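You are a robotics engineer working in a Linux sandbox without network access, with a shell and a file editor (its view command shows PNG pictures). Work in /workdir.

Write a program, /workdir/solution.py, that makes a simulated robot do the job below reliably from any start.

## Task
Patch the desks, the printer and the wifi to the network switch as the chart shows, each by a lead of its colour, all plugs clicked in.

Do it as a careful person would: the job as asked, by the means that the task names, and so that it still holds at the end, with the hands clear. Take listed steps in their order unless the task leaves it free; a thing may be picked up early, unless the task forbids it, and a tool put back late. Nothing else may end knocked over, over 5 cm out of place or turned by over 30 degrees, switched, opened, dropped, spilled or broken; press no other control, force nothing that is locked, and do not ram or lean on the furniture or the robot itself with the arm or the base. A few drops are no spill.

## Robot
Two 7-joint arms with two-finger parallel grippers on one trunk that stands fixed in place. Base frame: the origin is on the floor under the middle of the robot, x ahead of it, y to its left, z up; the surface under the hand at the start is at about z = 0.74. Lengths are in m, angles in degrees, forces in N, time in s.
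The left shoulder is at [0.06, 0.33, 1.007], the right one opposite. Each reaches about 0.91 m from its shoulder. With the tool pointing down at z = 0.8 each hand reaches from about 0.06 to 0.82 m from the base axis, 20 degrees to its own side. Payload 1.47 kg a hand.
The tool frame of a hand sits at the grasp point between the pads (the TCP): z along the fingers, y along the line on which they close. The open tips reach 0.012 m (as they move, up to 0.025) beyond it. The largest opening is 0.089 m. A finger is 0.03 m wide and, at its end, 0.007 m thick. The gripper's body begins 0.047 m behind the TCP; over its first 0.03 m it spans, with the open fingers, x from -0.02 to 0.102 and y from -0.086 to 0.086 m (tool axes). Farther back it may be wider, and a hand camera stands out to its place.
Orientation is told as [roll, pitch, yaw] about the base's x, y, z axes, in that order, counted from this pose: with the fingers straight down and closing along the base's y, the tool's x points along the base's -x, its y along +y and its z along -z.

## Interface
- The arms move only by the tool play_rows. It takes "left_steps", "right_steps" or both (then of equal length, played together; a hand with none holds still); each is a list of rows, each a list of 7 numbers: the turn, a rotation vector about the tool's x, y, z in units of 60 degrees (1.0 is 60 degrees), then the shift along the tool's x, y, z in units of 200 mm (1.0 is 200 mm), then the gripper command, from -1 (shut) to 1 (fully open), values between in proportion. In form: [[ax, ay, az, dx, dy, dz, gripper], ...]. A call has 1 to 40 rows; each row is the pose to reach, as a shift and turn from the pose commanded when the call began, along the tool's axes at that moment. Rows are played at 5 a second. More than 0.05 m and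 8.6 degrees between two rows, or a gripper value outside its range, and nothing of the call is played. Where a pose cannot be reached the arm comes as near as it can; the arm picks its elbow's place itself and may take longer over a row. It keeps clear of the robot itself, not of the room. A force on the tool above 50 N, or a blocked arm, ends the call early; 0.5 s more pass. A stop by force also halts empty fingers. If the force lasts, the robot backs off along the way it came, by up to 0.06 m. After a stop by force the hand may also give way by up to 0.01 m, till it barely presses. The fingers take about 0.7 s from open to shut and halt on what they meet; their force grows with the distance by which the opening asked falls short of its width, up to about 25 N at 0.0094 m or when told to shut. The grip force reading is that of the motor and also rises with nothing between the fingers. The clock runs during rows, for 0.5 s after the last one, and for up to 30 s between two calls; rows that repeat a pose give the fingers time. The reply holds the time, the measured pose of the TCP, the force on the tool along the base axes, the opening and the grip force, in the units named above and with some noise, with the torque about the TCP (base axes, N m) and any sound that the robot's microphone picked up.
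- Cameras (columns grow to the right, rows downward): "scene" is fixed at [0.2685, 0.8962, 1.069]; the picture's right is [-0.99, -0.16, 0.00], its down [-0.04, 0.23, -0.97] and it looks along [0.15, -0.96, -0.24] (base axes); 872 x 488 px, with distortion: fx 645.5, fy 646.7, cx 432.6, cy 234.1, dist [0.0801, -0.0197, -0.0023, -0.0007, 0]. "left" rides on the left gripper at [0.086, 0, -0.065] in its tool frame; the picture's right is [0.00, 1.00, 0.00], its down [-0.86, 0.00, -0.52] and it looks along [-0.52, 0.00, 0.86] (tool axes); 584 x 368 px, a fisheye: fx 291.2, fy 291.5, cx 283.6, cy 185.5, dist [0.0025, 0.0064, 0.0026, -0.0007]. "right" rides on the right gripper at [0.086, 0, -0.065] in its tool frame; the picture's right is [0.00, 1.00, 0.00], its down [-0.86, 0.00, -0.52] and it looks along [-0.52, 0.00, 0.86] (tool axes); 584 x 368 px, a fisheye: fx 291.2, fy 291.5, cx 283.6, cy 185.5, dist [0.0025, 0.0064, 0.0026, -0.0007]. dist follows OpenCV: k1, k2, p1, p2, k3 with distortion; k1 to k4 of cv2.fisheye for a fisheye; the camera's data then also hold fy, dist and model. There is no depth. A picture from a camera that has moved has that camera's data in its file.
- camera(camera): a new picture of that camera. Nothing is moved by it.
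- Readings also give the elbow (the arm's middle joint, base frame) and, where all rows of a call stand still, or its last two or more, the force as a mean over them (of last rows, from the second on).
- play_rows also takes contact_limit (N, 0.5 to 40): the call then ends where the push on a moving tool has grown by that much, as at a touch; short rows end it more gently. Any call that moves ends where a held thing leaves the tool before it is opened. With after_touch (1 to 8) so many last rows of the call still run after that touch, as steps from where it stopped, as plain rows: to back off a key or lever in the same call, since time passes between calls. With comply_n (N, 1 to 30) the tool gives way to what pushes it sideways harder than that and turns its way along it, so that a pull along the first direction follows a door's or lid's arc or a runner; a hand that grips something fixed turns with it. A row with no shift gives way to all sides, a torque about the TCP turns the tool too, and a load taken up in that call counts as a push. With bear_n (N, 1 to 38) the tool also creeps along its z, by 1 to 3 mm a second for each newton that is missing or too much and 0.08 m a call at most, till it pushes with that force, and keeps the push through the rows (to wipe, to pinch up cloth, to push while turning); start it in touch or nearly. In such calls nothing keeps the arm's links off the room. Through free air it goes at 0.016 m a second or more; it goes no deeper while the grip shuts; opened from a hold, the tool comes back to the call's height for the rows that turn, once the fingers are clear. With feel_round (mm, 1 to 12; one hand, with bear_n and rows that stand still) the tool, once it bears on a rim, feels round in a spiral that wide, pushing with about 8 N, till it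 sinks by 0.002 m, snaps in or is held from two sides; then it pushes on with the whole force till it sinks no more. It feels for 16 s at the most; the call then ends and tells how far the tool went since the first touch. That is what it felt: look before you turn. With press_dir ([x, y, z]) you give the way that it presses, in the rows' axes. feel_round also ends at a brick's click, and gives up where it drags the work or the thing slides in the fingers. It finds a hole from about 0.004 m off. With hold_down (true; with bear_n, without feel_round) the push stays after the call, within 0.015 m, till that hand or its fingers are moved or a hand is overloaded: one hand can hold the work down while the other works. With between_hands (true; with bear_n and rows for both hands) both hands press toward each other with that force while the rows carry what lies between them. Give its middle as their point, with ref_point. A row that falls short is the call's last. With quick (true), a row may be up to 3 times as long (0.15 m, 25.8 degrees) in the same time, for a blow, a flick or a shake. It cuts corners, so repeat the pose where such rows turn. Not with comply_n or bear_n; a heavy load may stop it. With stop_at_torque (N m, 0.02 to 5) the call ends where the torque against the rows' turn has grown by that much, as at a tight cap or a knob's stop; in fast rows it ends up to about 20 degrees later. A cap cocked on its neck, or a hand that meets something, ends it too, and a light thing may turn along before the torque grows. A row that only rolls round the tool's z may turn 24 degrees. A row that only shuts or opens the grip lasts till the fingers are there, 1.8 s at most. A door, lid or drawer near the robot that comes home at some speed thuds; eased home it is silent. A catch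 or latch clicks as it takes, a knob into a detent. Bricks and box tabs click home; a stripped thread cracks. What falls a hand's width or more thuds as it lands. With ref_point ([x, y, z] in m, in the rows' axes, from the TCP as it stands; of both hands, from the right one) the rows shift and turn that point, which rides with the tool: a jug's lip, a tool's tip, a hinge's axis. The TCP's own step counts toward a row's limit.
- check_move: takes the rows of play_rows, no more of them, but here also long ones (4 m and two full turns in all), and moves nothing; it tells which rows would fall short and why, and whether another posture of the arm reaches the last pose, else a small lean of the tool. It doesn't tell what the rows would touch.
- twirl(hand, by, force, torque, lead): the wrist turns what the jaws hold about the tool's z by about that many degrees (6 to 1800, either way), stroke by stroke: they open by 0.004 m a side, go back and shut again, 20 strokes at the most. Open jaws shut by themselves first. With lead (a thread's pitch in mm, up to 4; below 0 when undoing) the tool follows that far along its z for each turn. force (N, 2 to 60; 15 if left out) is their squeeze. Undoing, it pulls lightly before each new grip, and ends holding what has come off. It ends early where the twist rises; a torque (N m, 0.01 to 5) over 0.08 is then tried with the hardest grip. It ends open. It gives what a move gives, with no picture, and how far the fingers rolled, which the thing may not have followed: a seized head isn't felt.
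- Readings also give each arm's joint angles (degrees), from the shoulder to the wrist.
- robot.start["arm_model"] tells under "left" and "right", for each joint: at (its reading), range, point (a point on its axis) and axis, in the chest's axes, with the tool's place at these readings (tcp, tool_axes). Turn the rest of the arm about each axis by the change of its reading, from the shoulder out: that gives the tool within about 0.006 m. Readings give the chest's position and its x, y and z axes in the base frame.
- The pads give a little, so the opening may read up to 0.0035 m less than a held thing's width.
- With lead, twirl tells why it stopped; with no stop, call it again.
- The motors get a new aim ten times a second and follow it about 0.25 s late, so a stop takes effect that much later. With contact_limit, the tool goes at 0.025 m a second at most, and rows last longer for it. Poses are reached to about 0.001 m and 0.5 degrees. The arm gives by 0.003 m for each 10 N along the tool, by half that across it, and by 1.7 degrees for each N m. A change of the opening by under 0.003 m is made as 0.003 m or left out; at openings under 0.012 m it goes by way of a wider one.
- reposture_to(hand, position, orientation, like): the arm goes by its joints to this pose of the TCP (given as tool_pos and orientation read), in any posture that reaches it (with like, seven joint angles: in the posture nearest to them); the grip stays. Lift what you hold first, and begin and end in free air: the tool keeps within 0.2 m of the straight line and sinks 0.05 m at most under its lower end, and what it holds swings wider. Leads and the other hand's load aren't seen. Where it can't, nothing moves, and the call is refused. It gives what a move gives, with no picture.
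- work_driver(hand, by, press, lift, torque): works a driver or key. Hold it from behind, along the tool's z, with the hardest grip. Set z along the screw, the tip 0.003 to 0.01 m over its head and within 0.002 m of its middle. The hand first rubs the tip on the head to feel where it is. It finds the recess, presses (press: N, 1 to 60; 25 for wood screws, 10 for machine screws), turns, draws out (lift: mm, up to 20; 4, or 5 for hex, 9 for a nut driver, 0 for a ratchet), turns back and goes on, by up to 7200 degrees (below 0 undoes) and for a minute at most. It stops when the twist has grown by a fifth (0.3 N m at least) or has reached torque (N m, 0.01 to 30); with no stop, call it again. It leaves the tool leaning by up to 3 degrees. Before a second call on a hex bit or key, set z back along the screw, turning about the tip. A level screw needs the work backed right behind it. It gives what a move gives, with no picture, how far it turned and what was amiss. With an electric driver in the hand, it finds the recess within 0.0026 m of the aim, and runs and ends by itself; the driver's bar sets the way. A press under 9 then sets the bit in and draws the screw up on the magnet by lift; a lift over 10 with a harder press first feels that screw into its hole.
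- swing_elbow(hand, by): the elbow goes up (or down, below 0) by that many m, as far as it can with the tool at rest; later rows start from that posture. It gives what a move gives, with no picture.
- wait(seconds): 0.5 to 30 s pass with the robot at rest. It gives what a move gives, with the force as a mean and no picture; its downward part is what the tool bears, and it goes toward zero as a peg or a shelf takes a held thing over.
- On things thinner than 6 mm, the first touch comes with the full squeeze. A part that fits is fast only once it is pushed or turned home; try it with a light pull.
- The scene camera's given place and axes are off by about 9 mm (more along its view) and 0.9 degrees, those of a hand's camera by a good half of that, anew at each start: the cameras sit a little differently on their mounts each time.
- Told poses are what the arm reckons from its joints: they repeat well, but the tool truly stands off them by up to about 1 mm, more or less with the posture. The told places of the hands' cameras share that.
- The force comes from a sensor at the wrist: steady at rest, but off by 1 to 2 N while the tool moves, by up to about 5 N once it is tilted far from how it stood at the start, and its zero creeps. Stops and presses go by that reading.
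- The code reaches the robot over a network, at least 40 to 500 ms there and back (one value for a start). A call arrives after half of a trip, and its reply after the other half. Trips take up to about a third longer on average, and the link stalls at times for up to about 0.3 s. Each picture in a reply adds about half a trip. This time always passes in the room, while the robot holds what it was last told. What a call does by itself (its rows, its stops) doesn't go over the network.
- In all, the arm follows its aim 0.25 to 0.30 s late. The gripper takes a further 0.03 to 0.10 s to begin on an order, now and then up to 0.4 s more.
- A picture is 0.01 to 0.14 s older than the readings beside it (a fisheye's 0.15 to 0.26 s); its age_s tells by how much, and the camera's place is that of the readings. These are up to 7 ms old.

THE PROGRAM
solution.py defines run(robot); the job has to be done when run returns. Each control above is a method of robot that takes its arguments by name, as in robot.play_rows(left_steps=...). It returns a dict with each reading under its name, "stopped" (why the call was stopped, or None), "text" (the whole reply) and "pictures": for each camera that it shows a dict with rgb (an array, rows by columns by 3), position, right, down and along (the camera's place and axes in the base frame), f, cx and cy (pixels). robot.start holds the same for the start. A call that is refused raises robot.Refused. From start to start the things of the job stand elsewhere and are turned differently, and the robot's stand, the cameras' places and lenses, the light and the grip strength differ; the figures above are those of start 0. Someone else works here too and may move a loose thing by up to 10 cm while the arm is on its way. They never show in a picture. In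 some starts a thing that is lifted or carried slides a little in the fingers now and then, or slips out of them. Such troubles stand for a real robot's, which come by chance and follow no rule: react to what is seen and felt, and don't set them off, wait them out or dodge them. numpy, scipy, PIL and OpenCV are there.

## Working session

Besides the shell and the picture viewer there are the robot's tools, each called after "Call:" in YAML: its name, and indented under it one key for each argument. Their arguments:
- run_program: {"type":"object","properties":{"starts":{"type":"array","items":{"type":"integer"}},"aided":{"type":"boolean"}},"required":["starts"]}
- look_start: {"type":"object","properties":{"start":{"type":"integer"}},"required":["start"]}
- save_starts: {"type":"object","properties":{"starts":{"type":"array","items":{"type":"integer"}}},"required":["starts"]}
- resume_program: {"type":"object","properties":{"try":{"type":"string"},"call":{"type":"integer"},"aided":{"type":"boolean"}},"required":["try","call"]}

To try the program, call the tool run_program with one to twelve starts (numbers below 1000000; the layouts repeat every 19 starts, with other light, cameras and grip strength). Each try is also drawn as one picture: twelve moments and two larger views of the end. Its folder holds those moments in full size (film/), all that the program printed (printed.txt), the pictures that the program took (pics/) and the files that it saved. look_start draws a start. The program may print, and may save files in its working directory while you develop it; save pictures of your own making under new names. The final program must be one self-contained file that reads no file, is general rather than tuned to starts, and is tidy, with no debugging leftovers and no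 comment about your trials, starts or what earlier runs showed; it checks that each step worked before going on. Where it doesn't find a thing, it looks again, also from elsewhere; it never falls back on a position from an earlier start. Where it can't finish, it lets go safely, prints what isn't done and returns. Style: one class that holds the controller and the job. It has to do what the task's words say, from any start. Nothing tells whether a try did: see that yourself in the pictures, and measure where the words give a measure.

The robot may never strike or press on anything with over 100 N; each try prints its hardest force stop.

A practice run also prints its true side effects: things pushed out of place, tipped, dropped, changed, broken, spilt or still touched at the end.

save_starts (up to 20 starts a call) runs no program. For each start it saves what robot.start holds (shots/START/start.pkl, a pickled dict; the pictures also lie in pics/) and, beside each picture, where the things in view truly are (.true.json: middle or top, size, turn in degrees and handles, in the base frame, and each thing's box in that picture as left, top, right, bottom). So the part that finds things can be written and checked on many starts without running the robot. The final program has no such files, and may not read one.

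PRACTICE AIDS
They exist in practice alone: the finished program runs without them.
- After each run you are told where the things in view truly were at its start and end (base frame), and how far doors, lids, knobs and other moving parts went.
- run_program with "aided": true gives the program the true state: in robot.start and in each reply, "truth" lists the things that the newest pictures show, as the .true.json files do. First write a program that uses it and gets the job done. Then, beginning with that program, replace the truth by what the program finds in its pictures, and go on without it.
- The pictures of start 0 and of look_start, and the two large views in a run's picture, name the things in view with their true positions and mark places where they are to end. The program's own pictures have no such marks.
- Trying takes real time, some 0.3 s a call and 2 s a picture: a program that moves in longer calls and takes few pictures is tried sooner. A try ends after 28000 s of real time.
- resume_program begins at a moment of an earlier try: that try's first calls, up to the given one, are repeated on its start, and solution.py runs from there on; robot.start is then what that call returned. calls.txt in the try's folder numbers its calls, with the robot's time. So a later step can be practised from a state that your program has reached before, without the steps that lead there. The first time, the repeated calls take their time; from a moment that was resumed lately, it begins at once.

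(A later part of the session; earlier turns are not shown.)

```bash
cd /workdir && cat src/d_plan.py && cat src/z_dev.py
```

```text
# ---------------------------------------------------------------- room for the hands

def reaches(hand, pose):
    """Whether a hand can stand at a pose with its fingers about down and its elbow up."""
    offset = pose[:2] - SHOULDER * [1, SIDE[hand]]
    return (0.24 < np.hypot(*offset) < REACH and -12 < SIDE[hand] * (pose[5] - heading_of(offset)) < 300
            and SIDE[hand] * pose[1] > -0.25)


@functools.cache
def gripper_points():
    """Points all over the fingers, their links, the gripper's body and its camera, in the tool frame."""
    blocks = (((-0.015, 0.015), 0.025, (-0.018, TIP_LENGTH)), ((-0.02, 0.02), 0.05, (-0.04, -0.03)),
              ((-0.022, 0.022), 0.066, (-0.06, -0.042)), ((-0.035, 0.035), 0.053, (-0.2, -0.047)),
              ((-0.055, 0.0), 0.04, (-0.2, -0.083)), ((0.035, 0.115), 0.025, (-0.12, -0.045)))
    return np.vstack([lattice(np.linspace(*x, 5), np.linspace(-y, y, 7), np.linspace(*z, 2)) for x, y, z in blocks])


def hands_apart(hand, pose, other_pose):
    """Whether two hands leave each other room, each on its own side."""
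    discs = [[(at[:2], 0.07), (at[:2] - 0.09 * direction(at[5])[:2], 0.035)] for at in (pose, other_pose)]
    gap = min(np.linalg.norm(a - b) - r - s for (a, r), (b, s) in itertools.product(*discs))
    return gap > 0.06 and SIDE[hand] * (pose[1] - other_pose[1]) > 0.10


def without(bench, plugs):
    """The bench with these plugs and their halves of the cord taken off it."""
    kept = np.ones(bench.filled.shape[:2], np.uint8)
    for plug in plugs:
        cells = plan_cells(bench, np.vstack([plug.pose[:2] + 0.01 * direction(plug.pose[5])[:2], plug.cord]))
        cv2.polylines(kept, [cells], False, 0, 6)
        cv2.polylines(kept, [cells[:2]], False, 0, 10)
    return SimpleNamespace(**{**vars(bench), "filled": bench.filled * kept[..., None]})


def clutter(bench, pose, opening, core):
    """The volume of leads, in cubic mm, in the way of fingers that come down round a core this wide."""
    spots = lattice(np.linspace(-0.016, 0.016, 17), np.arange(core / 2 + 0.003, opening / 2 + 0.013, 0.002),
                    np.arange(0.004, 0.05, 0.004))
    spots = spots[(spots[:, 1] < opening / 2 + 0.0075) | (spots[:, 2] > 0.014)]
    axes = np.array([direction(pose[5]), direction(pose[5] + 90), UP])
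    return 16 * filled_at(bench, pose[:3] - TIP_LENGTH * UP + np.vstack([spots, spots * [1, -1, 1]]) @ axes).sum()


def room_plan(bench, height=1.0):
    """For each place, the distance to the nearest lead under some height."""
    return distances(bench, cv2.blur(bench.filled[:, :, :round(height / bench.cell[2])].max(2), (2, 2)) > 0.4)


def cramp(bench, room, place, heading):
    """How cramped a plug would lie at a place, from 0 to 1."""
    along = place[:2] + np.outer([-0.025, -0.01, 0.005, 0.02], direction(heading)[:2])
    return np.clip(1 - np.minimum(plan_at(bench, room, along), plan_at(bench, bench.off_arcs, along)) / 0.035, 0, 1).mean()


def arc_outline(ports):
    """The corners of the V in which a patched lead hangs between two ports."""
    boots = [port[:2] - [0.05, 0] for port in ports]
    sag = np.sqrt(max((CORD_LENGTH / 2 - 0.015) ** 2 - np.sum((boots[0] - boots[1]) ** 2) / 4, 0))
    return np.array([ports[0][:2], boots[0], (boots[0] + boots[1]) / 2 - [sag, 0], boots[1], ports[1][:2]])


# ================= development hooks (not in the final file)
import sys, os, time, pickle, traceback
np.set_printoptions(precision=4, suppress=True, linewidth=200)
PAL = np.array([[255,120,40],[40,200,40],[0,220,255],[40,40,255]], np.float32)
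def draw(bench, plugs=(), marks=(), k=2, title=''):
    im = cv2.resize(np.clip(bench.plans @ PAL, 0, 255).astype(np.uint8), None, fx=k, fy=k, interpolation=cv2.INTER_LINEAR)
    px = lambda p: np.int32(((np.asarray(p)[..., :2] - bench.low[:2]) / bench.cell[:2] + 0.5)[..., ::-1] * k * 8)
    for p in plugs:
        if hasattr(p, 'cord'):
            for q in px(p.cord): cv2.circle(im, tuple(int(v) for v in q), 6, (255,255,255), -1, cv2.LINE_AA, 3)
        c = np.array([[-1,-1,0],[1,-1,0],[1.9,0,0],[1,1,0],[-1,1,0]]) * BODY / 2
        cv2.polylines(im, [px(p.pose[:3] + c @ plug_axes(p.pose * [1,1,1,0,1,1]).T)], True, (255,255,255), 1, cv2.LINE_AA, 3)
    for m in marks: cv2.polylines(im, [px(np.array([q[:2] for q in m]))], False, (255,0,255), 1, cv2.LINE_AA, 3)
    im = im[::-1, ::-1].copy()
    for p in plugs:
        if hasattr(p, 'score'):
            u = px(p.pose[:3]) // 8; cv2.putText(im, f'{p.score*100:.0f}', (int(im.shape[1]-u[0]-8), int(im.shape[0]-u[1]-26)), 0, 0.4, (200,200,200), 1)
    cv2.putText(im, title, (4, 16), 0, 0.55, (255,255,255), 1)
    return im
def short(v):
    if isinstance(v, SimpleNamespace):
        if hasattr(v, 'grid'): return 'B'
        return '{' + ' '.join(f'{k}={short(x)}' for k, x in vars(v).items() if k not in ('cord', 'job', 'plug', 'plugs', 'pickup')) + '}'
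    if isinstance(v, np.ndarray): return '[' + ' '.join(f'{x:.4f}' if i < 3 else f'{x:.1f}' for i, x in enumerate(v.ravel())) + ']'
    if isinstance(v, (tuple, list)): return '(' + ', '.join(map(short, v)) + ')'
    if isinstance(v, (float, np.floating)): return f'{v:.4f}'
    return str(v)
class Spy:
    def __init__(s, robot): s.r = robot; s.start = robot.start; s.n = 0; s.t0 = time.time(); s.Refused = robot.Refused; s.pic = None
    def play_rows(s, **kw):
        s.n += 1; L = s.r.play_rows(**kw)
        ex = [l[:150] for l in L['text'].split('\n') if not l.startswith(('left_','right_','chest','clock','left joints','right joints','truth','stops so far'))]
        hs = [h for h in HANDS if h + '_steps' in kw]
        ex = [l for l in ex if not l.startswith('hardest')]
        for h in hs:
            print(f"      #{s.n} t={L['clock']} {h[0]} n={len(kw[h+'_steps'])} cl={kw.get('contact_limit')} p={L[h+'_tool_pos']} o={L[h+'_orientation']} F={L[h+'_ft_force']} w={L[h+'_opening']} J={[round(a) for a in L[h+'_joint angles']]} ez={L[h+'_elbow'][2]:.2f}", *(ex if h == hs[-1] else []))
        return L
    def reposture_to(s, **kw):
        s.n += 1
        try: L = s.r.reposture_to(**kw)
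        except s.Refused as e: print('      REFUSED', kw, e); raise
        h = kw['hand']; print(f"      #{s.n} t={L['clock']} reposture {h} J={[round(a) for a in L[h+'_joint angles']]} p={L[h+'_tool_pos']}", L['stopped']); return L
    def camera(s, **kw):
        s.n += 1; L = s.r.camera(**kw); s.pic = L['pictures'][kw['camera']]; return L
class Dev(Patcher):
    step = -1; shots = []; plugs = []; marks = []; bench = None
    def look(s, hand):
        v = super().look(hand)
        s.shots.append(dict(n=s.robot.n, hand=hand, tool=s.measured(hand), opening=v.opening, png=cv2.imencode('.png', np.uint8(v.rgb))[1], pic={k: x for k, x in s.robot.pic.items() if k != 'rgb'}))
        return v
    def survey(s, attempt):
        s.flush(); s.step += 1; s.shots = []; s.plugs = []; s.marks = []; s.bench = None
        s.state = pickle.dumps(dict(call=s.robot.n, boxes=s.boxes, mounts=s.mounts, middle=s.middle, jobs=s.jobs, tried=s.tried, in_hand=s.in_hand, pose=s.pose, opening=s.opening))
        print(f"== step {s.step} call {s.robot.n} t={s.reply['clock']} real={time.time()-s.robot.t0:.0f} cpu={time.process_time():.0f} seated={sum(len(j.seated) for j in s.jobs)}")
        s.bench = super().survey(attempt); s.flush()
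        if s.step >= int(open('/workdir/limit.txt').read()): raise KeyError('limit')
        print('  seated fill', [round(float(filled_at(s.bench, s.seated_pose(j, k)[:3] + lattice([-0.008, -0.004, 0.0], [-0.003, 0.003], [-0.002, 0.002])).mean()), 2) for j in s.jobs for k in j.seated])
        return s.bench
    def flush(s):
        if s.bench is not None:
            pickle.dump(dict(state=pickle.loads(s.state), shots=s.shots), open(f'step{s.step:02d}.pkl', 'wb'))
            cv2.imwrite(f'map{s.step:02d}.png', draw(s.bench, s.plugs, s.marks, title=f"{os.path.basename(os.getcwd())} step {s.step}"))
    def rank(s, bench, leads):
        r = super().rank(bench, leads); s.plugs = [p for l in leads for p in l.plugs.values()]
        for l in r: print(f"  lead {COLOURS[l.colour]} cost={l.cost:.2f} pickup={l.pickup and round(l.pickup.cost, 2)} job={bool(l.job)}", *[f"{h[0]}:{short(p.pose)}/{p.score:.2f}" + (f"/d{p.doubt:.0f}" if hasattr(p, 'doubt') else '') for h, p in l.plugs.items()])
        return r
    def patch_lead(s, bench, lead, leads):
        job = s.job_for(lead); print('  PATCH', COLOURS[lead.colour], job.ports, short(lead.pickup))
        s.marks += [[lead.pickup.grasps[0].pose, *lead.pickup.swing]] + [[p.pose, s.port(job, BOX_OF[h])] for h, p in lead.plugs.items()]; s.flush()
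        return super().patch_lead(bench, lead, leads)
    def drag(s, plan):
        print('  DRAG', 'draw' if len(plan.route) > 2 else 'shift', COLOURS[plan.hold.plug.colour], short(plan)); s.marks.append(plan.route); s.flush(); return super().drag(plan)
    def look_round(s, hand, pose):
        b = super().look_round(hand, pose); cv2.imwrite(f'mini{s.step:02d}.png', draw(b, title='mini')); return b
def _log(name, args=False):
    f = getattr(Dev, name)
    def g(s, *a, **k):
        if args: print(f'  > {name}', *map(short, a), short(a[1].plug) if name == 'pick' else '')
        r = f(s, *a, **k); print(f'  < {name}', short(r)); return r
    setattr(Dev, name, g)
for _n in ('pick', 'push_home', 'take', 'put_down', 'unplug', 'lay_aside'): _log(_n, True)
for _n in ('find_boxes', 'find_jobs', 'pick_partner', 'present', 'insert', 'advance'): _log(_n)
_pp = pair_plugs
def pair_plugs(bench, plugs, complete):
    j = _pp(bench, plugs, complete)
    if plugs and not complete: print('  pairs', COLOURS[plugs[0].colour], complete, len(j), [round(float(getattr(p, 'score', 9)), 2) for p in plugs])
    return j
def run(robot):
    real = sys.stdout; sys.stdout = open('out.txt', 'w', buffering=1); p = Dev(Spy(robot))
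    try:
        if os.path.exists('/workdir/resume.pkl') and robot.start['clock'] > 0:
            st = pickle.load(open('/workdir/resume.pkl', 'rb'))[int(os.getcwd().split('start')[-1])]; p.robot.n = st.pop('call'); vars(p).update(st); p.find_boxes = p.find_jobs = lambda: True
        p.run()
    except Exception: traceback.print_exc(file=sys.stdout)
    p.flush()
    m = f"END steps={p.step} seated={sum(len(j.seated) for j in p.jobs)} t={p.reply['clock']} real={time.time()-p.robot.t0:.0f} cpu={time.process_time():.0f}"
    print(m); print(m, file=real); sys.stdout = real
```

```bash
cd /workdir && sed -n 1,420p src/e_job.py
```

```text
# ---------------------------------------------------------------- the controller and the job

class Patcher:
    """Moves the two arms and patches the leads.

    A tool pose is x, y, z, roll, pitch and yaw; its yaw counts on past half a turn.
    """

    def __init__(self, robot):
        self.robot, self.reply, self.sounds = robot, robot.start, ""
        self.pose = {hand: np.zeros(6) for hand in HANDS}
        self.pose = {hand: self.measured(hand) for hand in HANDS}
        self.opening = dict.fromkeys(HANDS, LOOK_OPENING)
        self.mounts = {hand: np.zeros(6) for hand in HANDS}
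        self.boxes, self.middle, self.labels, self.jobs = {}, None, {}, []
        self.tried = []         # places of earlier grasps that did not patch a lead
        self.in_hand = None     # where the lead that is being worked on was last laid

    # ------------------------------------------------------------ moving

    def measured(self, hand):
        pose = np.array([*self.reply[f"{hand}_tool_pos"], *self.reply[f"{hand}_orientation"]], float)
        pose[5] = self.pose[hand][5] + wrap(pose[5] - self.pose[hand][5])
        return pose

    def force(self, hand):
        return np.array(self.reply[f"{hand}_ft_force"], float)

    def width(self, hand):
        return self.reply[f"{hand}_opening"]

    def row(self, hand, pose):
        axes = tool_axes(*self.pose[hand][3:])
        turn = Rotation.from_matrix(axes.T @ tool_axes(*pose[3:])).as_rotvec(degrees=True)
        shift = axes.T @ (pose[:3] - self.pose[hand][:3])
        return [*map(float, turn / 60), *map(float, shift / 0.2), 2 * self.opening[hand] / FULL_OPENING - 1]

    def move(self, routes, step=0.045, hold=1, pressing=False, **limits):
        """Take the hands through their poses in straight lines; false if they were stopped.

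        Unless a hand is pressing, and so stands off its aim, its pose is then read anew.
        """
        paths = {}
        for hand, route in routes.items():
            paths[hand] = []
            for start, end in itertools.pairwise([self.pose[hand], *map(np.array, route)]):
                count = max(np.linalg.norm((end - start)[:3]) / step, np.linalg.norm((end - start)[3:]) / 8, 1)
                paths[hand] += list(np.linspace(start, end, int(np.ceil(count)) + 1)[1:])
        length = max(map(len, paths.values())) + hold
        self.sounds = ""
        for first in range(0, length, 20):
            parts = {hand: (path + path[-1:] * length)[first:min(first + 20, length)] for hand, path in paths.items()}
            self.reply = self.robot.play_rows(
                **{f"{hand}_steps": [self.row(hand, pose) for pose in part] for hand, part in parts.items()}, **limits)
            self.sounds += " ".join(line for line in self.reply["text"].splitlines() if "heard" in line)
            for hand, part in parts.items():
                self.pose[hand] = part[-1]
            if self.reply["stopped"]:
                break
        if self.reply["stopped"] or not pressing:
            self.pose.update({hand: self.measured(hand) for hand in routes})
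        return not self.reply["stopped"]

    def go(self, hand, *route, **options):
        return self.move({hand: route}, **options)

    def grip(self, hand, opening):
        self.opening[hand] = opening
        self.go(hand, self.pose[hand], hold=0, pressing=True)

    def holding(self, hand):
        return self.opening[hand] == 0 and self.width(hand) > 0.002

    def carry(self, routes):
        """Move gently among the leads; if something catches, go a little back and give false."""
        for poses in zip(*routes.values()):
            starts = dict(self.pose)
            if not self.move({hand: [pose] for hand, pose in zip(routes, poses)}, step=0.02, hold=0, contact_limit=4):
                backs = {hand: starts[hand] - self.pose[hand] for hand in routes}
                self.move({hand: [self.pose[hand] + back * 0.02 / max(np.linalg.norm(back[:3]), 0.02)]
                           for hand, back in backs.items()}, step=0.01, hold=0)
                return False
        return True

    def rise(self, hand):
        """Take the empty hand up out of the leads, trying to each side if a cord clings to it."""
        for aside in (0, 90, -90, 180):
            if self.carry({hand: [at_height(self.pose[hand], max(self.pose[hand][2], CARRY_Z))]}):
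                return
            pose = self.pose[hand] + [*(0.02 * direction(aside)), 0, 0, 0]
            if self.gripper_clear(pose):
                self.carry({hand: [pose]})

    def lower(self, hand, pose):
        """Go gently down to a pose, or till something is touched and then a little back."""
        if not self.go(hand, pose, step=0.004, hold=0, contact_limit=3):
            self.go(hand, self.pose[hand] + [0, 0, 0.0008, 0, 0, 0], hold=0)

    def parking(self, hand):
        return np.array([0.36, SIDE[hand] * 0.42, 1.06, 0, 0, SIDE[hand] * 60])

    def park(self):
        """Take both hands aside and raise the elbows, which creep outward as the arms work."""
        self.move({hand: [at_height(self.pose[hand], max(self.pose[hand][2], TRAVEL_Z + 0.1)), self.parking(hand)]
                   for hand in HANDS})
        for hand in HANDS:
            if np.abs(np.array(self.reply[f"{hand}_joint angles"])[[2, 4]]).max() > 15:
                pose = [*map(float, self.parking(hand))]
                with contextlib.suppress(self.robot.Refused):
                    self.reply = self.robot.reposture_to(hand=hand, position=pose[:3], orientation=pose[3:], like=ELBOW_UP)
                self.pose[hand] = self.measured(hand)

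    def gripper_clear(self, pose):
        """Whether the gripper keeps off the boxes and the file rack at a pose."""
        points = pose[:3] + gripper_points() @ tool_axes(*pose[3:]).T
        in_rack = np.all((points - self.middle > RACK[0]) & (points - self.middle < RACK[1]), axis=1)
        return not (in_rack.any() or any(inside_box(box, points, 0.003).any() for box in self.boxes.values()))

    def can_stand(self, hand, pose):
        """Whether a hand can go to a pose, beside the other one if that is holding a plug."""
        return (reaches(hand, pose) and self.gripper_clear(pose)
                and (not self.holding(OTHER[hand]) or hands_apart(hand, pose, self.pose[OTHER[hand]])))

    # ------------------------------------------------------------ looking

    def look(self, hand):
        view = make_view(self.robot.camera(camera=hand)["pictures"][hand], self.mounts[hand])
        view.hand, view.opening = hand, self.width(hand)
        return view

    def look_at_leads(self, hand):
        return add_layers(self.look(hand), self.boxes, self.middle, self.measured(hand))

    def camera_pose(self, centre, pitch, yaw=0.0):
        """The tool pose that puts the hand's camera at a place."""
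        return np.array([*(centre - tool_axes(0, pitch, yaw) @ CAMERA_IN_TOOL), 0, pitch, yaw])

    def find_boxes(self):
        """Find the panel and the switch, calibrate the cameras on them and note their labels."""
        for back, aside in ((0, 0), (0.06, 0.08), (0.06, -0.08), (0.12, 0)):
            self.move({hand: [[0.42 - back, 0.04 + aside + SIDE[hand] * 0.16, 0.96, 0, -30, 0]] for hand in HANDS}, hold=2)
            views = [self.look(hand) for hand in HANDS]
            matches, boxes = zip(*[find_box(view, BOX_OF[view.hand]) for view in views])
            if matches[0] < 0.7 or matches[1] < 0.4 or boxes[0][1] - boxes[1][1] < 0.9 * BOX_SIZE[1]:
                continue
            boxes = dict(zip(HANDS, boxes))
            for distance, pitch, yaw in ((0.20, -30, 0), (0.19, -25, 22), (0.19, -25, -15), (0.19, -5, 0)):
                sight = tool_axes(0, pitch - 20, yaw)[:, 2]
                self.move({hand: [self.camera_pose(boxes[hand][:3] - distance * sight, pitch, yaw)] for hand in HANDS}, hold=2)
                views += [self.look(hand) for hand in HANDS]
                if len(views) == 4:
                    boxes = {view.hand: find_box(view, BOX_OF[view.hand])[1] for view in views[2:]}
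            boxes, mounts, agreed = calibrate(views, {BOX_OF[hand]: boxes[hand] for hand in HANDS}, self.mounts)
            if min(agreed.values()) >= 2 * PORTS:
                self.boxes, self.mounts = boxes, mounts
                self.middle = (boxes["panel"][:3] + boxes["switch"][:3]) / 2 - PORT_HEIGHT * UP
                for hand, kind in BOX_OF.items():
                    close = [remount(view, mounts[hand]) for view in views[2:] if view.hand == hand]
                    self.labels[kind] = port_labels(close, boxes[kind], kind)
                return True
        return False

    def find_jobs(self):
        """Read the chart behind the boxes until two pictures agree."""
        readings = []
        for hand, aside, height, pitch in (("left", 0, 0.35, -54), ("left", 0.03, 0.34, -58), ("left", -0.03, 0.37, -50),
                                           ("right", 0, 0.35, -54), ("right", -0.03, 0.34, -58), ("right", 0.03, 0.37, -50)):
            self.move({other: [self.parking(other)] for other in HANDS if other != hand})
            self.go(hand, [*(self.middle + [-0.10, aside, height]), 0, pitch, 0], hold=2)
            jobs = read_chart(self.look(hand), self.middle, self.labels)
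            if jobs and jobs in readings:
                self.jobs = jobs
                break
            readings.append(jobs)
        return bool(self.jobs)

    def map_from(self, views):
        arcs = [self.arc(job) for job in self.jobs if len(job.seated) == 2]
        return map_bench(views, self.middle, arcs)

    def survey(self, attempt):
        """Map the leads from ten places over the bench, which shift from one attempt to the next."""
        shift = 0.02 * min(attempt, 1) * direction(135 * attempt) - [0.01, 0.01, 0] * np.sign([attempt] * 3)
        self.opening = dict.fromkeys(HANDS, LOOK_OPENING)
        self.park()
        views = []
        for x, y, pitch in ((-0.07, 0.35, 13), (-0.20, 0.25, -6), (-0.13, 0.13, 20), (-0.34, 0.13, 6), (-0.29, 0.31, 10)):
            poses = {}
            for hand in HANDS:
                centre = self.middle + (shift + [x, y, 0.29]) * [1, SIDE[hand], 1]
                centre[0] = min(centre[0], REACH - 0.08)
                bearing = SIDE[hand] * heading_of(centre[:2] + [0.08, 0] - SHOULDER * [1, SIDE[hand]])
                poses[hand] = [self.camera_pose(centre, pitch, SIDE[hand] * max(bearing + 5, 0))]
            self.move(poses, hold=2)
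            views += [self.look_at_leads(hand) for hand in HANDS]
        return self.map_from(views)

    def look_round(self, hand, pose):
        """Map the surroundings of a grasp with one hand's camera."""
        poses = [self.camera_pose(np.array([*(pose[:2] + 0.085 * direction(pose[5] + side)[:2]), TABLE_Z + 0.23]), 0, pose[5])
                 - [*(0.04 * direction(pose[5])), 0, 0, 0] for side in (0, 60, 120, 180, -120, -60)]
        poses = [at_height(pose, TRAVEL_Z), *filter(functools.partial(self.can_stand, hand), poses)]
        views = []
        for k in np.unique(np.linspace(0, len(poses) - 1, 4).round().astype(int)):
            self.go(hand, poses[k], hold=2)
            views.append(self.look_at_leads(hand))
        return self.map_from(views)

    def port(self, job, kind):
        return port_place(self.boxes[kind], job.ports[kind])

    def arc(self, job):
        return arc_outline([self.port(job, kind) for kind in self.boxes])

    def seated_pose(self, job, kind):
        heading = self.boxes[kind][3]
        return np.array([*(self.port(job, kind) - (NOSE_TIP - SEATED_DEPTH) * direction(heading)), 0, 0, heading])

    def seated_poses(self, colour):
        return [self.seated_pose(job, kind) for job in self.jobs if job.colour == colour for kind in job.seated]

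    def check_seated(self, bench):
        """Reopen the ports that are seen to have lost their plugs."""
        for job in self.jobs:
            for kind in list(job.seated):
                body = self.seated_pose(job, kind)[:3] + lattice([-0.008, -0.004, 0.0], [-0.003, 0.003], [0.0])
                sights = [colours_at(view, body) for view in bench.views if len(steep_part(view, body))]
                shown = [colours.sum(-1).mean() for colours, seen in sights if seen.all()]
                if len(shown) >= 2 and np.median(shown) < 0.25:
                    job.seated.remove(kind)

    def find_leads(self, bench):
        """The leads that are still to be patched; one that is seated at one end has its job."""
        leads = []
        for colour in range(len(COLOURS)):
            jobs = [job for job in self.jobs if job.colour == colour]
            count = sum(2 - len(job.seated) for job in jobs)
            if not count:
                continue
            plugs = find_plugs(bench, colour, count, self.seated_poses(colour))
            anchors = [SimpleNamespace(colour=colour, pose=self.seated_pose(job, *job.seated), job=job)
                       for job in jobs if len(job.seated) == 1]
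            for plug, other in pair_plugs(bench, anchors + plugs, len(plugs) == count):
                lead = make_lead(plug, other)
                lead.job = getattr(plug, "job", None)
                if lead.job:
                    lead.plugs = {hand: other for hand in HANDS if BOX_OF[hand] not in lead.job.seated}
                if not hasattr(other, "job"):
                    leads.append(lead)
        return leads

    # ------------------------------------------------------------ planning

    def ill_luck(self, pose):
        return 0.6 * sum(np.linalg.norm(pose[:2] - place) < 0.012 for place in self.tried)

    def stances(self, hand, place, heading):
        """The half turns and poses with which a hand can close on a thing lying along a heading."""
        for flip in (0, SIDE[hand] * 180):
            pose = np.array([*place, 0, 0, wrap(heading) + flip])
            if self.can_stand(hand, pose):
                yield flip, pose

    def plan_grasp(self, bench, hand, plug):
        """A hand's best grasp on a plug, or none if the fingers have no room."""
        grasps = []
        for (back, back_cost), (depth, depth_cost) in itertools.product(
                ((0.0085, 0), (0.0045, 0.15), (0.0125, 0.1)), ((0.004, 0), (0.0015, 0.3))):
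            place = plug.pose[:3] - back * direction(plug.pose[5]) + (TIP_LENGTH - depth) * UP
            for (flip, pose), (opening, opening_cost) in itertools.product(
                    self.stances(hand, place, plug.pose[5]), ((0.028, 0), (0.023, 0.1), (0.019, 0.3))):
                risk = clutter(bench, pose, opening, BODY[1]) / 150 + self.ill_luck(pose)
                if risk < 1:
                    grasps.append(SimpleNamespace(
                        hand=hand, plug=plug, flip=flip, pose=pose, opening=opening, back=back, depth=depth,
                        cost=risk + back_cost + depth_cost + opening_cost + 0.4 * bool(flip)))
        return min(grasps, key=lambda grasp: grasp.cost, default=None)

    def plan_pickup(self, bench, lead):
        """A grasp on each loose plug, and the swing that takes the first hand out of the second one's way."""
        if lead.job:
            grasp = self.plan_grasp(bench, *next(iter(lead.plugs.items())))
            return grasp and SimpleNamespace(grasps=[grasp], swing=[], cost=grasp.cost)
        if min(plan_at(bench, bench.off_arcs, plug.pose) for plug in lead.plugs.values()) < 0.01:
            return None
        plans = []
        for hand, plug in lead.plugs.items():
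            other = lead.plugs[OTHER[hand]]
            first = self.plan_grasp(bench, hand, plug)
            second = first and self.plan_grasp(without(bench, [plug]), OTHER[hand], other)
            if not second:
                continue
            lifted = at_height(first.pose, CARRY_Z) + [*(0.025 * direction(heading_of(lead.bend - first.pose[:2]))), 0, 0, 0]
            swing = []
            for angle in range(0, 111, 10):
                swing.append(turned(lifted, lead.bend, SIDE[hand] * angle) - [0, 0, 0, 0, 0, 0.7 * SIDE[hand] * angle])
                if not self.can_stand(hand, swing[-1]):
                    break
                if hands_apart(hand, swing[-1] - [0, SIDE[hand] * 0.025, 0, 0, 0, 0], second.pose):
                    cost = first.cost + second.cost + angle / 200 + underneath(bench, plug.cord[:-8], other.cord[:-8])
                    plans.append(SimpleNamespace(grasps=[first, second], swing=swing[:-1:3] + swing[-1:], cost=cost))
                    break
        return min(plans, key=lambda plan: plan.cost, default=None)

    def cord_holds(self, bench, plug, indices):
        """The grasps on a plug's cord at these of its points, away from the patched leads."""
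        heights = cord_heights(bench, plug.cord)
        for k in indices:
            if np.isnan(heights[k]) or plan_at(bench, bench.off_arcs, plug.cord[k]) < 0.025:
                continue
            heading = heading_of(plug.cord[k - 2] - plug.cord[k + 2])
            bend = abs(wrap(heading_of(plug.cord[k - 3] - plug.cord[k]) - heading_of(plug.cord[k] - plug.cord[k + 3])))
            for hand, aside in itertools.product(HANDS, (0, 0.0025, -0.0025)):
                place = [*plug.cord[k], max(heights[k] - 0.005, TABLE_Z - 0.001) + TIP_LENGTH] + aside * direction(heading + 90)
                for flip, pose in self.stances(hand, place, heading):
                    cost = (clutter(bench, pose, 0.014, 0.008) / 150 + self.ill_luck(pose) + bend / 60 + 40 * abs(aside)
                            + 0.3 * bool(flip) - 0.5 * SIDE[hand] * pose[1])
                    yield SimpleNamespace(hand=hand, plug=plug, pose=pose, opening=0.014, index=k, cost=cost)

    def resting_cost(self, bench, room, hand, place, heading):
        """How ill it suits a hand to pick a plug up from a place."""
        x, y = place[:2] - self.middle[:2]
        if not (-0.315 < x < -0.07 and abs(y) < 0.385):
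            return np.inf
        costs = [0.4 * bool(flip) for flip in (0, SIDE[hand] * 180)
                 if reaches(hand, np.array([*(place[:2] + [0.025, 0]), 0, 0, 0, wrap(heading) + flip - SIDE[hand] * 10]))]
        return 3 * cramp(bench, room, place, heading) + min(costs, default=1.2)

    def first_possible(self, options):
        """The cheapest of the costs, holds and routes that the hand can follow."""
        for cost, hold, route in sorted(options, key=lambda option: option[0]):
            end = at_height(route[-1], TABLE_Z + TIP_LENGTH)
            if cost < np.inf and all(self.can_stand(hold.hand, pose) for pose in [*route, end]):
                return SimpleNamespace(hold=hold, route=route, cost=cost)
        return None

    def plan_shift(self, bench, lead):
        """How to carry one of a lead's plugs, by its cord, to a spot from which the right hand for it can take it."""
        options = []
        for taker, plug in lead.plugs.items():
            other, rest = lead.plugs[OTHER[taker]], without(bench, [plug])
            holds = sorted(self.cord_holds(bench, plug, range(3, 12, 2)), key=lambda hold: hold.cost + 0.04 * hold.index)
            if not holds or plan_at(bench, bench.off_arcs, plug.pose) < 0.01:
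                continue
            holds = [next(hold for hold in holds if hold.hand == hand) for hand in {hold.hand for hold in holds}]
            room, unready = room_plan(rest), self.plan_grasp(rest, OTHER[taker], other) is None
            for spot in self.middle[:2] + lattice(np.arange(-0.30, -0.07, 0.02), np.arange(-0.36, 0.37, 0.02)):
                gap = spot - other.pose[:2]
                width = np.linalg.norm(gap)
                if not 0.05 < width < 0.38:
                    continue
                depth = np.sqrt((CORD_LENGTH / 2 + 0.01) ** 2 - width ** 2 / 4)
                bend = spot - gap / 2 + depth * direction(heading_of(gap) + SIDE[taker] * 90)[:2]
                heading = heading_of(spot - bend)
                cost = (self.resting_cost(bench, room, taker, spot, heading) + 1.5 * unready
                        + 3 * np.linalg.norm(bend - lead.bend) + np.linalg.norm(spot - plug.pose[:2])
                        + 15 * max(width - 0.31, 0) + 20 * max(self.middle[0] - 0.37 - bend[0], 0)
                        + max(abs(wrap(heading_of(gap) - SIDE[taker] * 90)) - 45, 0) / 30)
                for hold in holds:
                    end = turned(hold.pose, plug.pose, wrap(heading - plug.pose[5])) + [*(spot - plug.pose[:2]), 0, 0, 0, 0]
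                    options.append((cost + hold.cost + 0.04 * hold.index, hold, [at_height(pose, CARRY_Z) for pose in (hold.pose, end)]))
        return self.first_possible(options)

    def plan_draw(self, bench, lead):
        """How to draw a lead by its bend till the plugs trail in the clear, and swing it round to lie on the table."""
        rest = without(bench, lead.plugs.values())
        room, floor = room_plan(rest), room_plan(rest, 0.012)
        holds = [hold for plug in lead.plugs.values() for hold in self.cord_holds(bench, plug, range(len(plug.cord) - 5, 12, -2))]
        holds.sort(key=lambda hold: hold.cost - 0.06 * hold.index)
        holds = {(hold.hand, hold.pose[5] // 90, id(hold.plug)): hold for hold in holds[::-1]}.values()
        options = []
        for hold, turn in itertools.product(holds, range(-60, 61, 20)):
            places = np.array([lead.plugs[hand].pose[:2] for hand in HANDS])
            lags = [0.03 * (lead.plugs[hand] is not hold.plug) for hand in HANDS]
            spans = np.linalg.norm(places - hold.pose[:2], axis=1) + lags - 0.005
            facing, swept = heading_of(places.mean(0) - hold.pose[:2]), 0
            lifted = at_height(hold.pose, hold.pose[2] + 0.015)
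            for length in np.arange(0.02, 0.35, 0.02):
                far = hold.pose[:2] - length * direction(facing + turn)[:2]
                places = far + (places - far) * np.minimum(spans / np.linalg.norm(places - far, axis=1), 1)[:, None]
                swept += np.sum(plan_at(bench, floor, places) < 0.008)
                if plan_at(bench, bench.off_arcs, places).min() < 0.04:
                    continue
                heading = heading_of(places.mean(0) - far)
                drawn = np.array([*far, TABLE_Z + 0.07, 0, 0, hold.pose[5] + wrap(heading - facing)])
                for swing in range(-90, 91, 15):
                    route = [lifted, *(turned(drawn, places.mean(0), part * swing) for part in (0, 0.33, 0.67, 1))]
                    x, y = route[-1][:2] - self.middle[:2]
                    if x > -0.36 and abs(y) < 0.38:
                        cost = (sum(self.resting_cost(bench, room, hand, place, heading + swing) for hand, place in zip(HANDS, places))
                                + hold.cost - 0.06 * (hold.index - 30) + 0.15 * swept + 2 * length + abs(turn) / 100 + abs(swing) / 200
                                + max(abs(wrap(heading + swing)) - 50, 0) / 30)
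                        options.append((cost, hold, route))
        return self.first_possible(options)

    def job_for(self, lead):
        """A lead's own job, or else the widest open one of its colour, whose cord will cover least."""
        jobs = [job for job in self.jobs if job.colour == lead.colour and not job.seated]
        return lead.job or max(jobs, key=lambda job: np.ptp(self.arc(job)[:, 1]), default=None)

    def rank(self, bench, leads):
        """Order the leads: first the one in hand, then those that patched cords will cover, the top ones first."""
        off_zone = distances(bench, zone_plan(bench, [self.arc(job) for job in self.jobs]))
        for lead in leads:
            lead.pickup = self.plan_pickup(bench, lead)
            places = np.array([plug.pose[:2] for plug in lead.plugs.values()])
            exposed = plan_at(bench, off_zone, places).min() < 0.02
            in_hand = self.in_hand is not None and np.linalg.norm(lead.cord - self.in_hand, axis=1).min() < 0.025
            lead.cost = ((lead.pickup.cost if lead.pickup else 2) - 10 * bool(lead.job) - 4 * in_hand
                         - exposed * (3 + 5 * (np.ptp(self.arc(self.job_for(lead))[:, 1]) - 0.25))
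                         + 1.5 * sum(max(underneath(bench, lead.cord, other.cord), 0) for other in leads if other is not lead)
                         + 0.7 * sum(np.linalg.norm(lead.cord - place, axis=1).min() < 0.012 for place in self.tried))
        return sorted(leads, key=lambda lead: lead.cost)

    # ------------------------------------------------------------ handling

    def approach(self, hand, pose, opening):
        """Bring a hand over a pose while the other one, if empty, keeps aside."""
```

```bash
cd /workdir && sed -n 420,662p src/e_job.py
```

```text
        """Bring a hand over a pose while the other one, if empty, keeps aside."""
        self.opening[hand] = opening
        above = at_height(pose, max(pose[2] + 0.07, TABLE_Z + 0.105))
        routes = {other: [self.parking(other)] for other in HANDS if not self.holding(other)}
        routes[hand] = [at_height(pose, TRAVEL_Z), above]
        self.move(routes, hold=2)
        miss = self.pose[hand] - above
        return np.linalg.norm(miss[:3]) < 0.006 and np.linalg.norm(miss[3:]) < 3

    def take(self, hand, pose):
        """Come down round a thing and shut the fingers; give the width held, or zero if stopped too high."""
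        self.lower(hand, pose)
        if self.pose[hand][2] > pose[2] + 0.0055:
            return 0.0
        self.grip(hand, 0.0)
        return self.width(hand)

    def let_go(self, hand, opening):
        self.grip(hand, opening)
        self.rise(hand)

    def put_down(self, hand):
        """Lower what a hand holds where it is, and let go."""
        if self.holding(hand):
            self.lower(hand, at_height(self.pose[hand], TABLE_Z + TIP_LENGTH + 0.002))
        self.in_hand = self.pose[hand][:2]
        self.let_go(hand, self.width(hand) + 0.01)

    def pick(self, bench, grasp):
        """Check from above that a plug is still there, and grip it; note its place in the hand."""
        hand, plug = grasp.hand, grasp.plug
        if not self.approach(hand, grasp.pose, grasp.opening):
            return False
        view = self.look_at_leads(hand)
        found = fit_plug([view, *bench.views], plug.colour, plug.pose, 0.6, 5).pose
        if plug_scores([view], plug.colour, found[None])[0] < 0.3:
            return False
        if found[2] < TABLE_Z + 0.0075:
            found[2], found[4] = TABLE_Z + BODY[2] / 2, 0.0
        turn = wrap(found[5] - plug.pose[5])
        pose = np.array([*(found[:3] - grasp.back * direction(found[5]) + (TIP_LENGTH - grasp.depth) * UP), 0, 0, grasp.pose[5] + turn])
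        self.go(hand, at_height(pose, self.pose[hand][2] - 0.015), hold=0)
        if not 0.011 < self.take(hand, pose) < 0.0165:
            self.let_go(hand, grasp.opening)
            return False
        offset = self.measured(hand)[:3] - found[:3]
        grasp.ahead, grasp.below, grasp.pitch = -offset @ direction(found[5]), offset[2], found[4]
        if self.width(hand) < 0.0134:       # the plug lies on its side: tip it over
            lifted = at_height(self.pose[hand], CARRY_Z)
            self.carry({hand: [lifted, lifted + [0, 0, 0, -50 * SIDE[hand], 0, 0]]})
            self.put_down(hand)
        return self.holding(hand)

    def pick_partner(self, grasp, others):
        """Find the second plug of a lead again, which the first one may have dragged along, and grip it."""
        hand, colour = grasp.hand, grasp.plug.colour
        bench = self.look_round(hand, grasp.pose)
        plugs = [plug for plug in find_plugs(bench, colour, 3, self.seated_poses(colour))
                 if all(np.linalg.norm(plug.pose[:2] - other[:2]) > 0.008 for other in others)]
        plug = min(plugs, key=lambda plug: np.linalg.norm(plug.pose[:2] - grasp.plug.pose[:2]), default=None)
        if plug is None or np.linalg.norm(plug.pose[:2] - grasp.plug.pose[:2]) > 0.09:
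            return None
        grasp = self.plan_grasp(bench, hand, plug)
        return grasp if grasp and self.pick(bench, grasp) else None

    def pick_up(self, bench, plan, others):
        """Take each loose plug of a lead in its hand; give the grasps, or none after laying it back."""
        first = plan.grasps[0]
        if not self.pick(bench, first):
            return []
        if not plan.swing:
            return [first]
        if self.carry({first.hand: plan.swing}) and self.holding(first.hand):
            second = self.pick_partner(plan.grasps[1], others)
            if second and self.holding(first.hand):
                return [first, second]
        if self.holding(OTHER[first.hand]):
            self.put_down(OTHER[first.hand])
        self.go(OTHER[first.hand], self.parking(OTHER[first.hand]))
        if self.holding(first.hand):
            self.carry({first.hand: [*plan.swing[-2::-1], at_height(first.pose, CARRY_Z)]})
        self.put_down(first.hand)
        return []

    def mouth_pose(self, grasp, job):
        """The tool pose that holds the plug level, with its nose at a port's mouth."""
        kind = BOX_OF[grasp.hand]
        heading, pitch = self.boxes[kind][3], np.radians(grasp.pitch)
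        back = grasp.ahead * np.cos(pitch) + grasp.below * np.sin(pitch)
        up = grasp.below * np.cos(pitch) - grasp.ahead * np.sin(pitch)
        place = self.port(job, kind) - (NOSE_TIP + back) * direction(heading) + up * UP
        return np.array([*place, 0, grasp.pitch if grasp.flip else -grasp.pitch, heading + grasp.flip])

    def push_home(self, hand, mouth, forward):
        """Feel for the port's mouth and push the held plug in until it clicks."""
        for left, up in ((0, 0), (0, 0.003), (0, -0.003), (0.0025, 0), (-0.0025, 0), (0, 0.006), (0, -0.006)):
            aim = mouth + [0, left, up, 0, 0, 0]
            self.go(hand, aim - 0.005 * forward, step=0.005)
            rest, give = self.force(hand), np.zeros(6)
            for depth in np.arange(0.008, 0.04, 0.003):
                moved = self.go(hand, aim + depth * forward + give, step=0.004, hold=0, pressing=True)
                if "snap" in self.sounds:
                    return True
                load = self.force(hand) - rest
                push, reached = -load @ forward[:3], (self.measured(hand) - aim) @ forward
                if not moved or push > 38 or reached > SEATED_DEPTH + 0.005 or (push > 11 and reached < 0.0025):
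                    break
                give[1:3] += 0.7 * load[1:] * [0.00015, 0.0003]
            self.go(hand, aim - 0.005 * forward, step=0.004, hold=0)
            if self.width(hand) < 0.011 or reached > SEATED_DEPTH + 0.005:
                break
        return False

    def present(self, grasps, job):
        """Lift the held lead over the others and bring its plugs before their ports."""
        mouths = {grasp.hand: self.mouth_pose(grasp, job) for grasp in grasps}
        height = HANGING_Z if len(grasps) == 2 else CARRY_Z + 0.02
        if not self.carry({hand: [at_height(self.pose[hand], CARRY_Z + 0.02)] for hand in mouths}):
            return False
        if len(grasps) == 2 and not (self.carry({hand: [at_height(self.pose[hand], height)] for hand in mouths}) and self.move(
                {hand: [at_height(mouth - [0.16, 0, 0, 0, 0, 0], height)] for hand, mouth in mouths.items()}, step=0.025)):
            return False
        return self.carry({hand: [at_height(mouth - [0.024, 0, 0, 0, 0, 0], CARRY_Z)] for hand, mouth in mouths.items()})

    def insert(self, grasp, job):
        """Seat a plug that is held before its port, and let go of it."""
        hand, mouth = grasp.hand, self.mouth_pose(grasp, job)
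        forward = np.append(direction(self.boxes[BOX_OF[hand]][3]), np.zeros(3))
        ready = mouth - 0.009 * forward
        if not self.carry({hand: [at_height(ready, ready[2] + 0.02)]}):
            return False
        self.lower(hand, ready)
        if self.pose[hand][2] > ready[2] + 0.004 or not self.push_home(hand, mouth, forward):
            self.carry({hand: [at_height(ready - 0.005 * forward, CARRY_Z)]})
            return False
        job.seated.add(BOX_OF[hand])
        self.go(hand, self.measured(hand), hold=0, pressing=True)
        self.let_go(hand, 0.021)
        return True

    def lay_aside(self, grasps, job):
        """Lay what the hands still hold of a lead on the front of the table."""
        routes = {}
        for grasp in grasps:
            hand, side = grasp.hand, SIDE[grasp.hand]
            if self.holding(hand):
                y = self.middle[1] if job.seated else self.middle[1] / 2 + side * 0.14
                routes[hand] = [np.array([self.middle[0] - 0.265, y, CARRY_Z, 0, 0, side * 60 + grasp.flip])]
            else:
                self.let_go(hand, 0.021)
                self.go(hand, at_height(self.pose[hand], HANGING_Z), self.parking(hand))
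        if len(routes) == 1 and not job.seated:     # the loose end is lifted out and comes down first
            (hand, (end,)), = routes.items()
            routes[hand] = [at_height(self.pose[hand], HANGING_Z + 0.1),
                            at_height(end, TABLE_Z + CORD_LENGTH) - [0, SIDE[hand] * 0.28, 0, 0, 0, 0], end]
        if routes and not self.carry(routes):
            self.carry({hand: route[-1:] for hand, route in routes.items()})
        for hand in routes:
            self.put_down(hand)

    def patch_lead(self, bench, lead, leads):
        """Take a lead up by its plugs and seat them."""
        job = self.job_for(lead)
        others = [plug.pose for other in leads if other is not lead for plug in other.plugs.values()]
        grasps = self.pick_up(bench, lead.pickup, others)
        if grasps and self.present(grasps, job):
            for grasp in grasps:
                if not (all(self.holding(g.hand) or BOX_OF[g.hand] in job.seated for g in grasps) and self.insert(grasp, job)):
                    break
        if len(job.seated) == 2:
            self.in_hand = None
        else:
            self.tried.append(lead.pickup.grasps[0].pose[:2])
            self.lay_aside(grasps, job)

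    def drag(self, plan):
        """Take a lead by its cord along a route, and lay it down."""
        hand, pose = plan.hold.hand, plan.hold.pose
        self.tried.append(pose[:2])
        if self.approach(hand, pose, plan.hold.opening):
            if 0.002 < self.take(hand, pose) < 0.007:
                self.carry({hand: plan.route})
                self.put_down(hand)
            else:
                self.let_go(hand, plan.hold.opening)

    def unplug(self, job):
        """Take out the one seated plug of a lead whose other plug cannot be got at."""
        hand = next(hand for hand in HANDS if BOX_OF[hand] in job.seated)
        pose = self.seated_pose(job, BOX_OF[hand]) + [-0.0085, 0, TIP_LENGTH - 0.004, 0, 0, 0]
        if self.approach(hand, pose, 0.021) and self.take(hand, pose) > 0.011:
            self.go(hand, pose - [0.035, 0, 0, 0, 0, 0], step=0.004)
            if self.holding(hand):
                job.seated.clear()
        self.lay_aside([SimpleNamespace(hand=hand, flip=0)], job)

    # ------------------------------------------------------------ the job

    def advance(self, bench):
        """Patch a lead, or bring one to where that can be done; false if there is no way."""
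        leads = [lead for lead in self.find_leads(bench) if self.job_for(lead)]
        for lead in self.rank(bench, leads):
            if lead.pickup:
                self.patch_lead(bench, lead, leads)
            elif lead.job:
                self.unplug(lead.job)
            else:
                covered = min(plan_at(bench, bench.off_arcs, plug.pose) for plug in lead.plugs.values()) < 0.01
                plan = None if covered else self.plan_shift(bench, lead)
                if plan is None or plan.cost > 5:
                    plan = min(filter(None, (plan, self.plan_draw(bench, lead))), key=lambda plan: plan.cost, default=None)
                if plan is None:
                    continue
                self.drag(plan)
            return True
        return False

    def patch(self):
        """Work through the chart, surveying the bench before each move and after the last."""
        fruitless = 0
        for _ in range(8 * len(self.jobs)):
            bench = self.survey(fruitless)
            self.check_seated(bench)
            if all(len(job.seated) == 2 for job in self.jobs) or fruitless > 5:
                break
            fruitless = 0 if self.advance(bench) else fruitless + 1

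    def run(self):
        if not self.find_boxes():
            print("Not done: the panel and the switch were not found.")
        elif not self.find_jobs():
            print("Not done: the chart could not be read.")
        else:
            self.patch()
        self.park()
        for job in self.jobs:
            if len(job.seated) < 2:
                print(f"Not done: the {COLOURS[job.colour]} lead from panel port {job.ports['panel'] + 1} "
                      f"to switch port {job.ports['switch'] + 1}.")


def run(robot):
    Patcher(robot).run()
```

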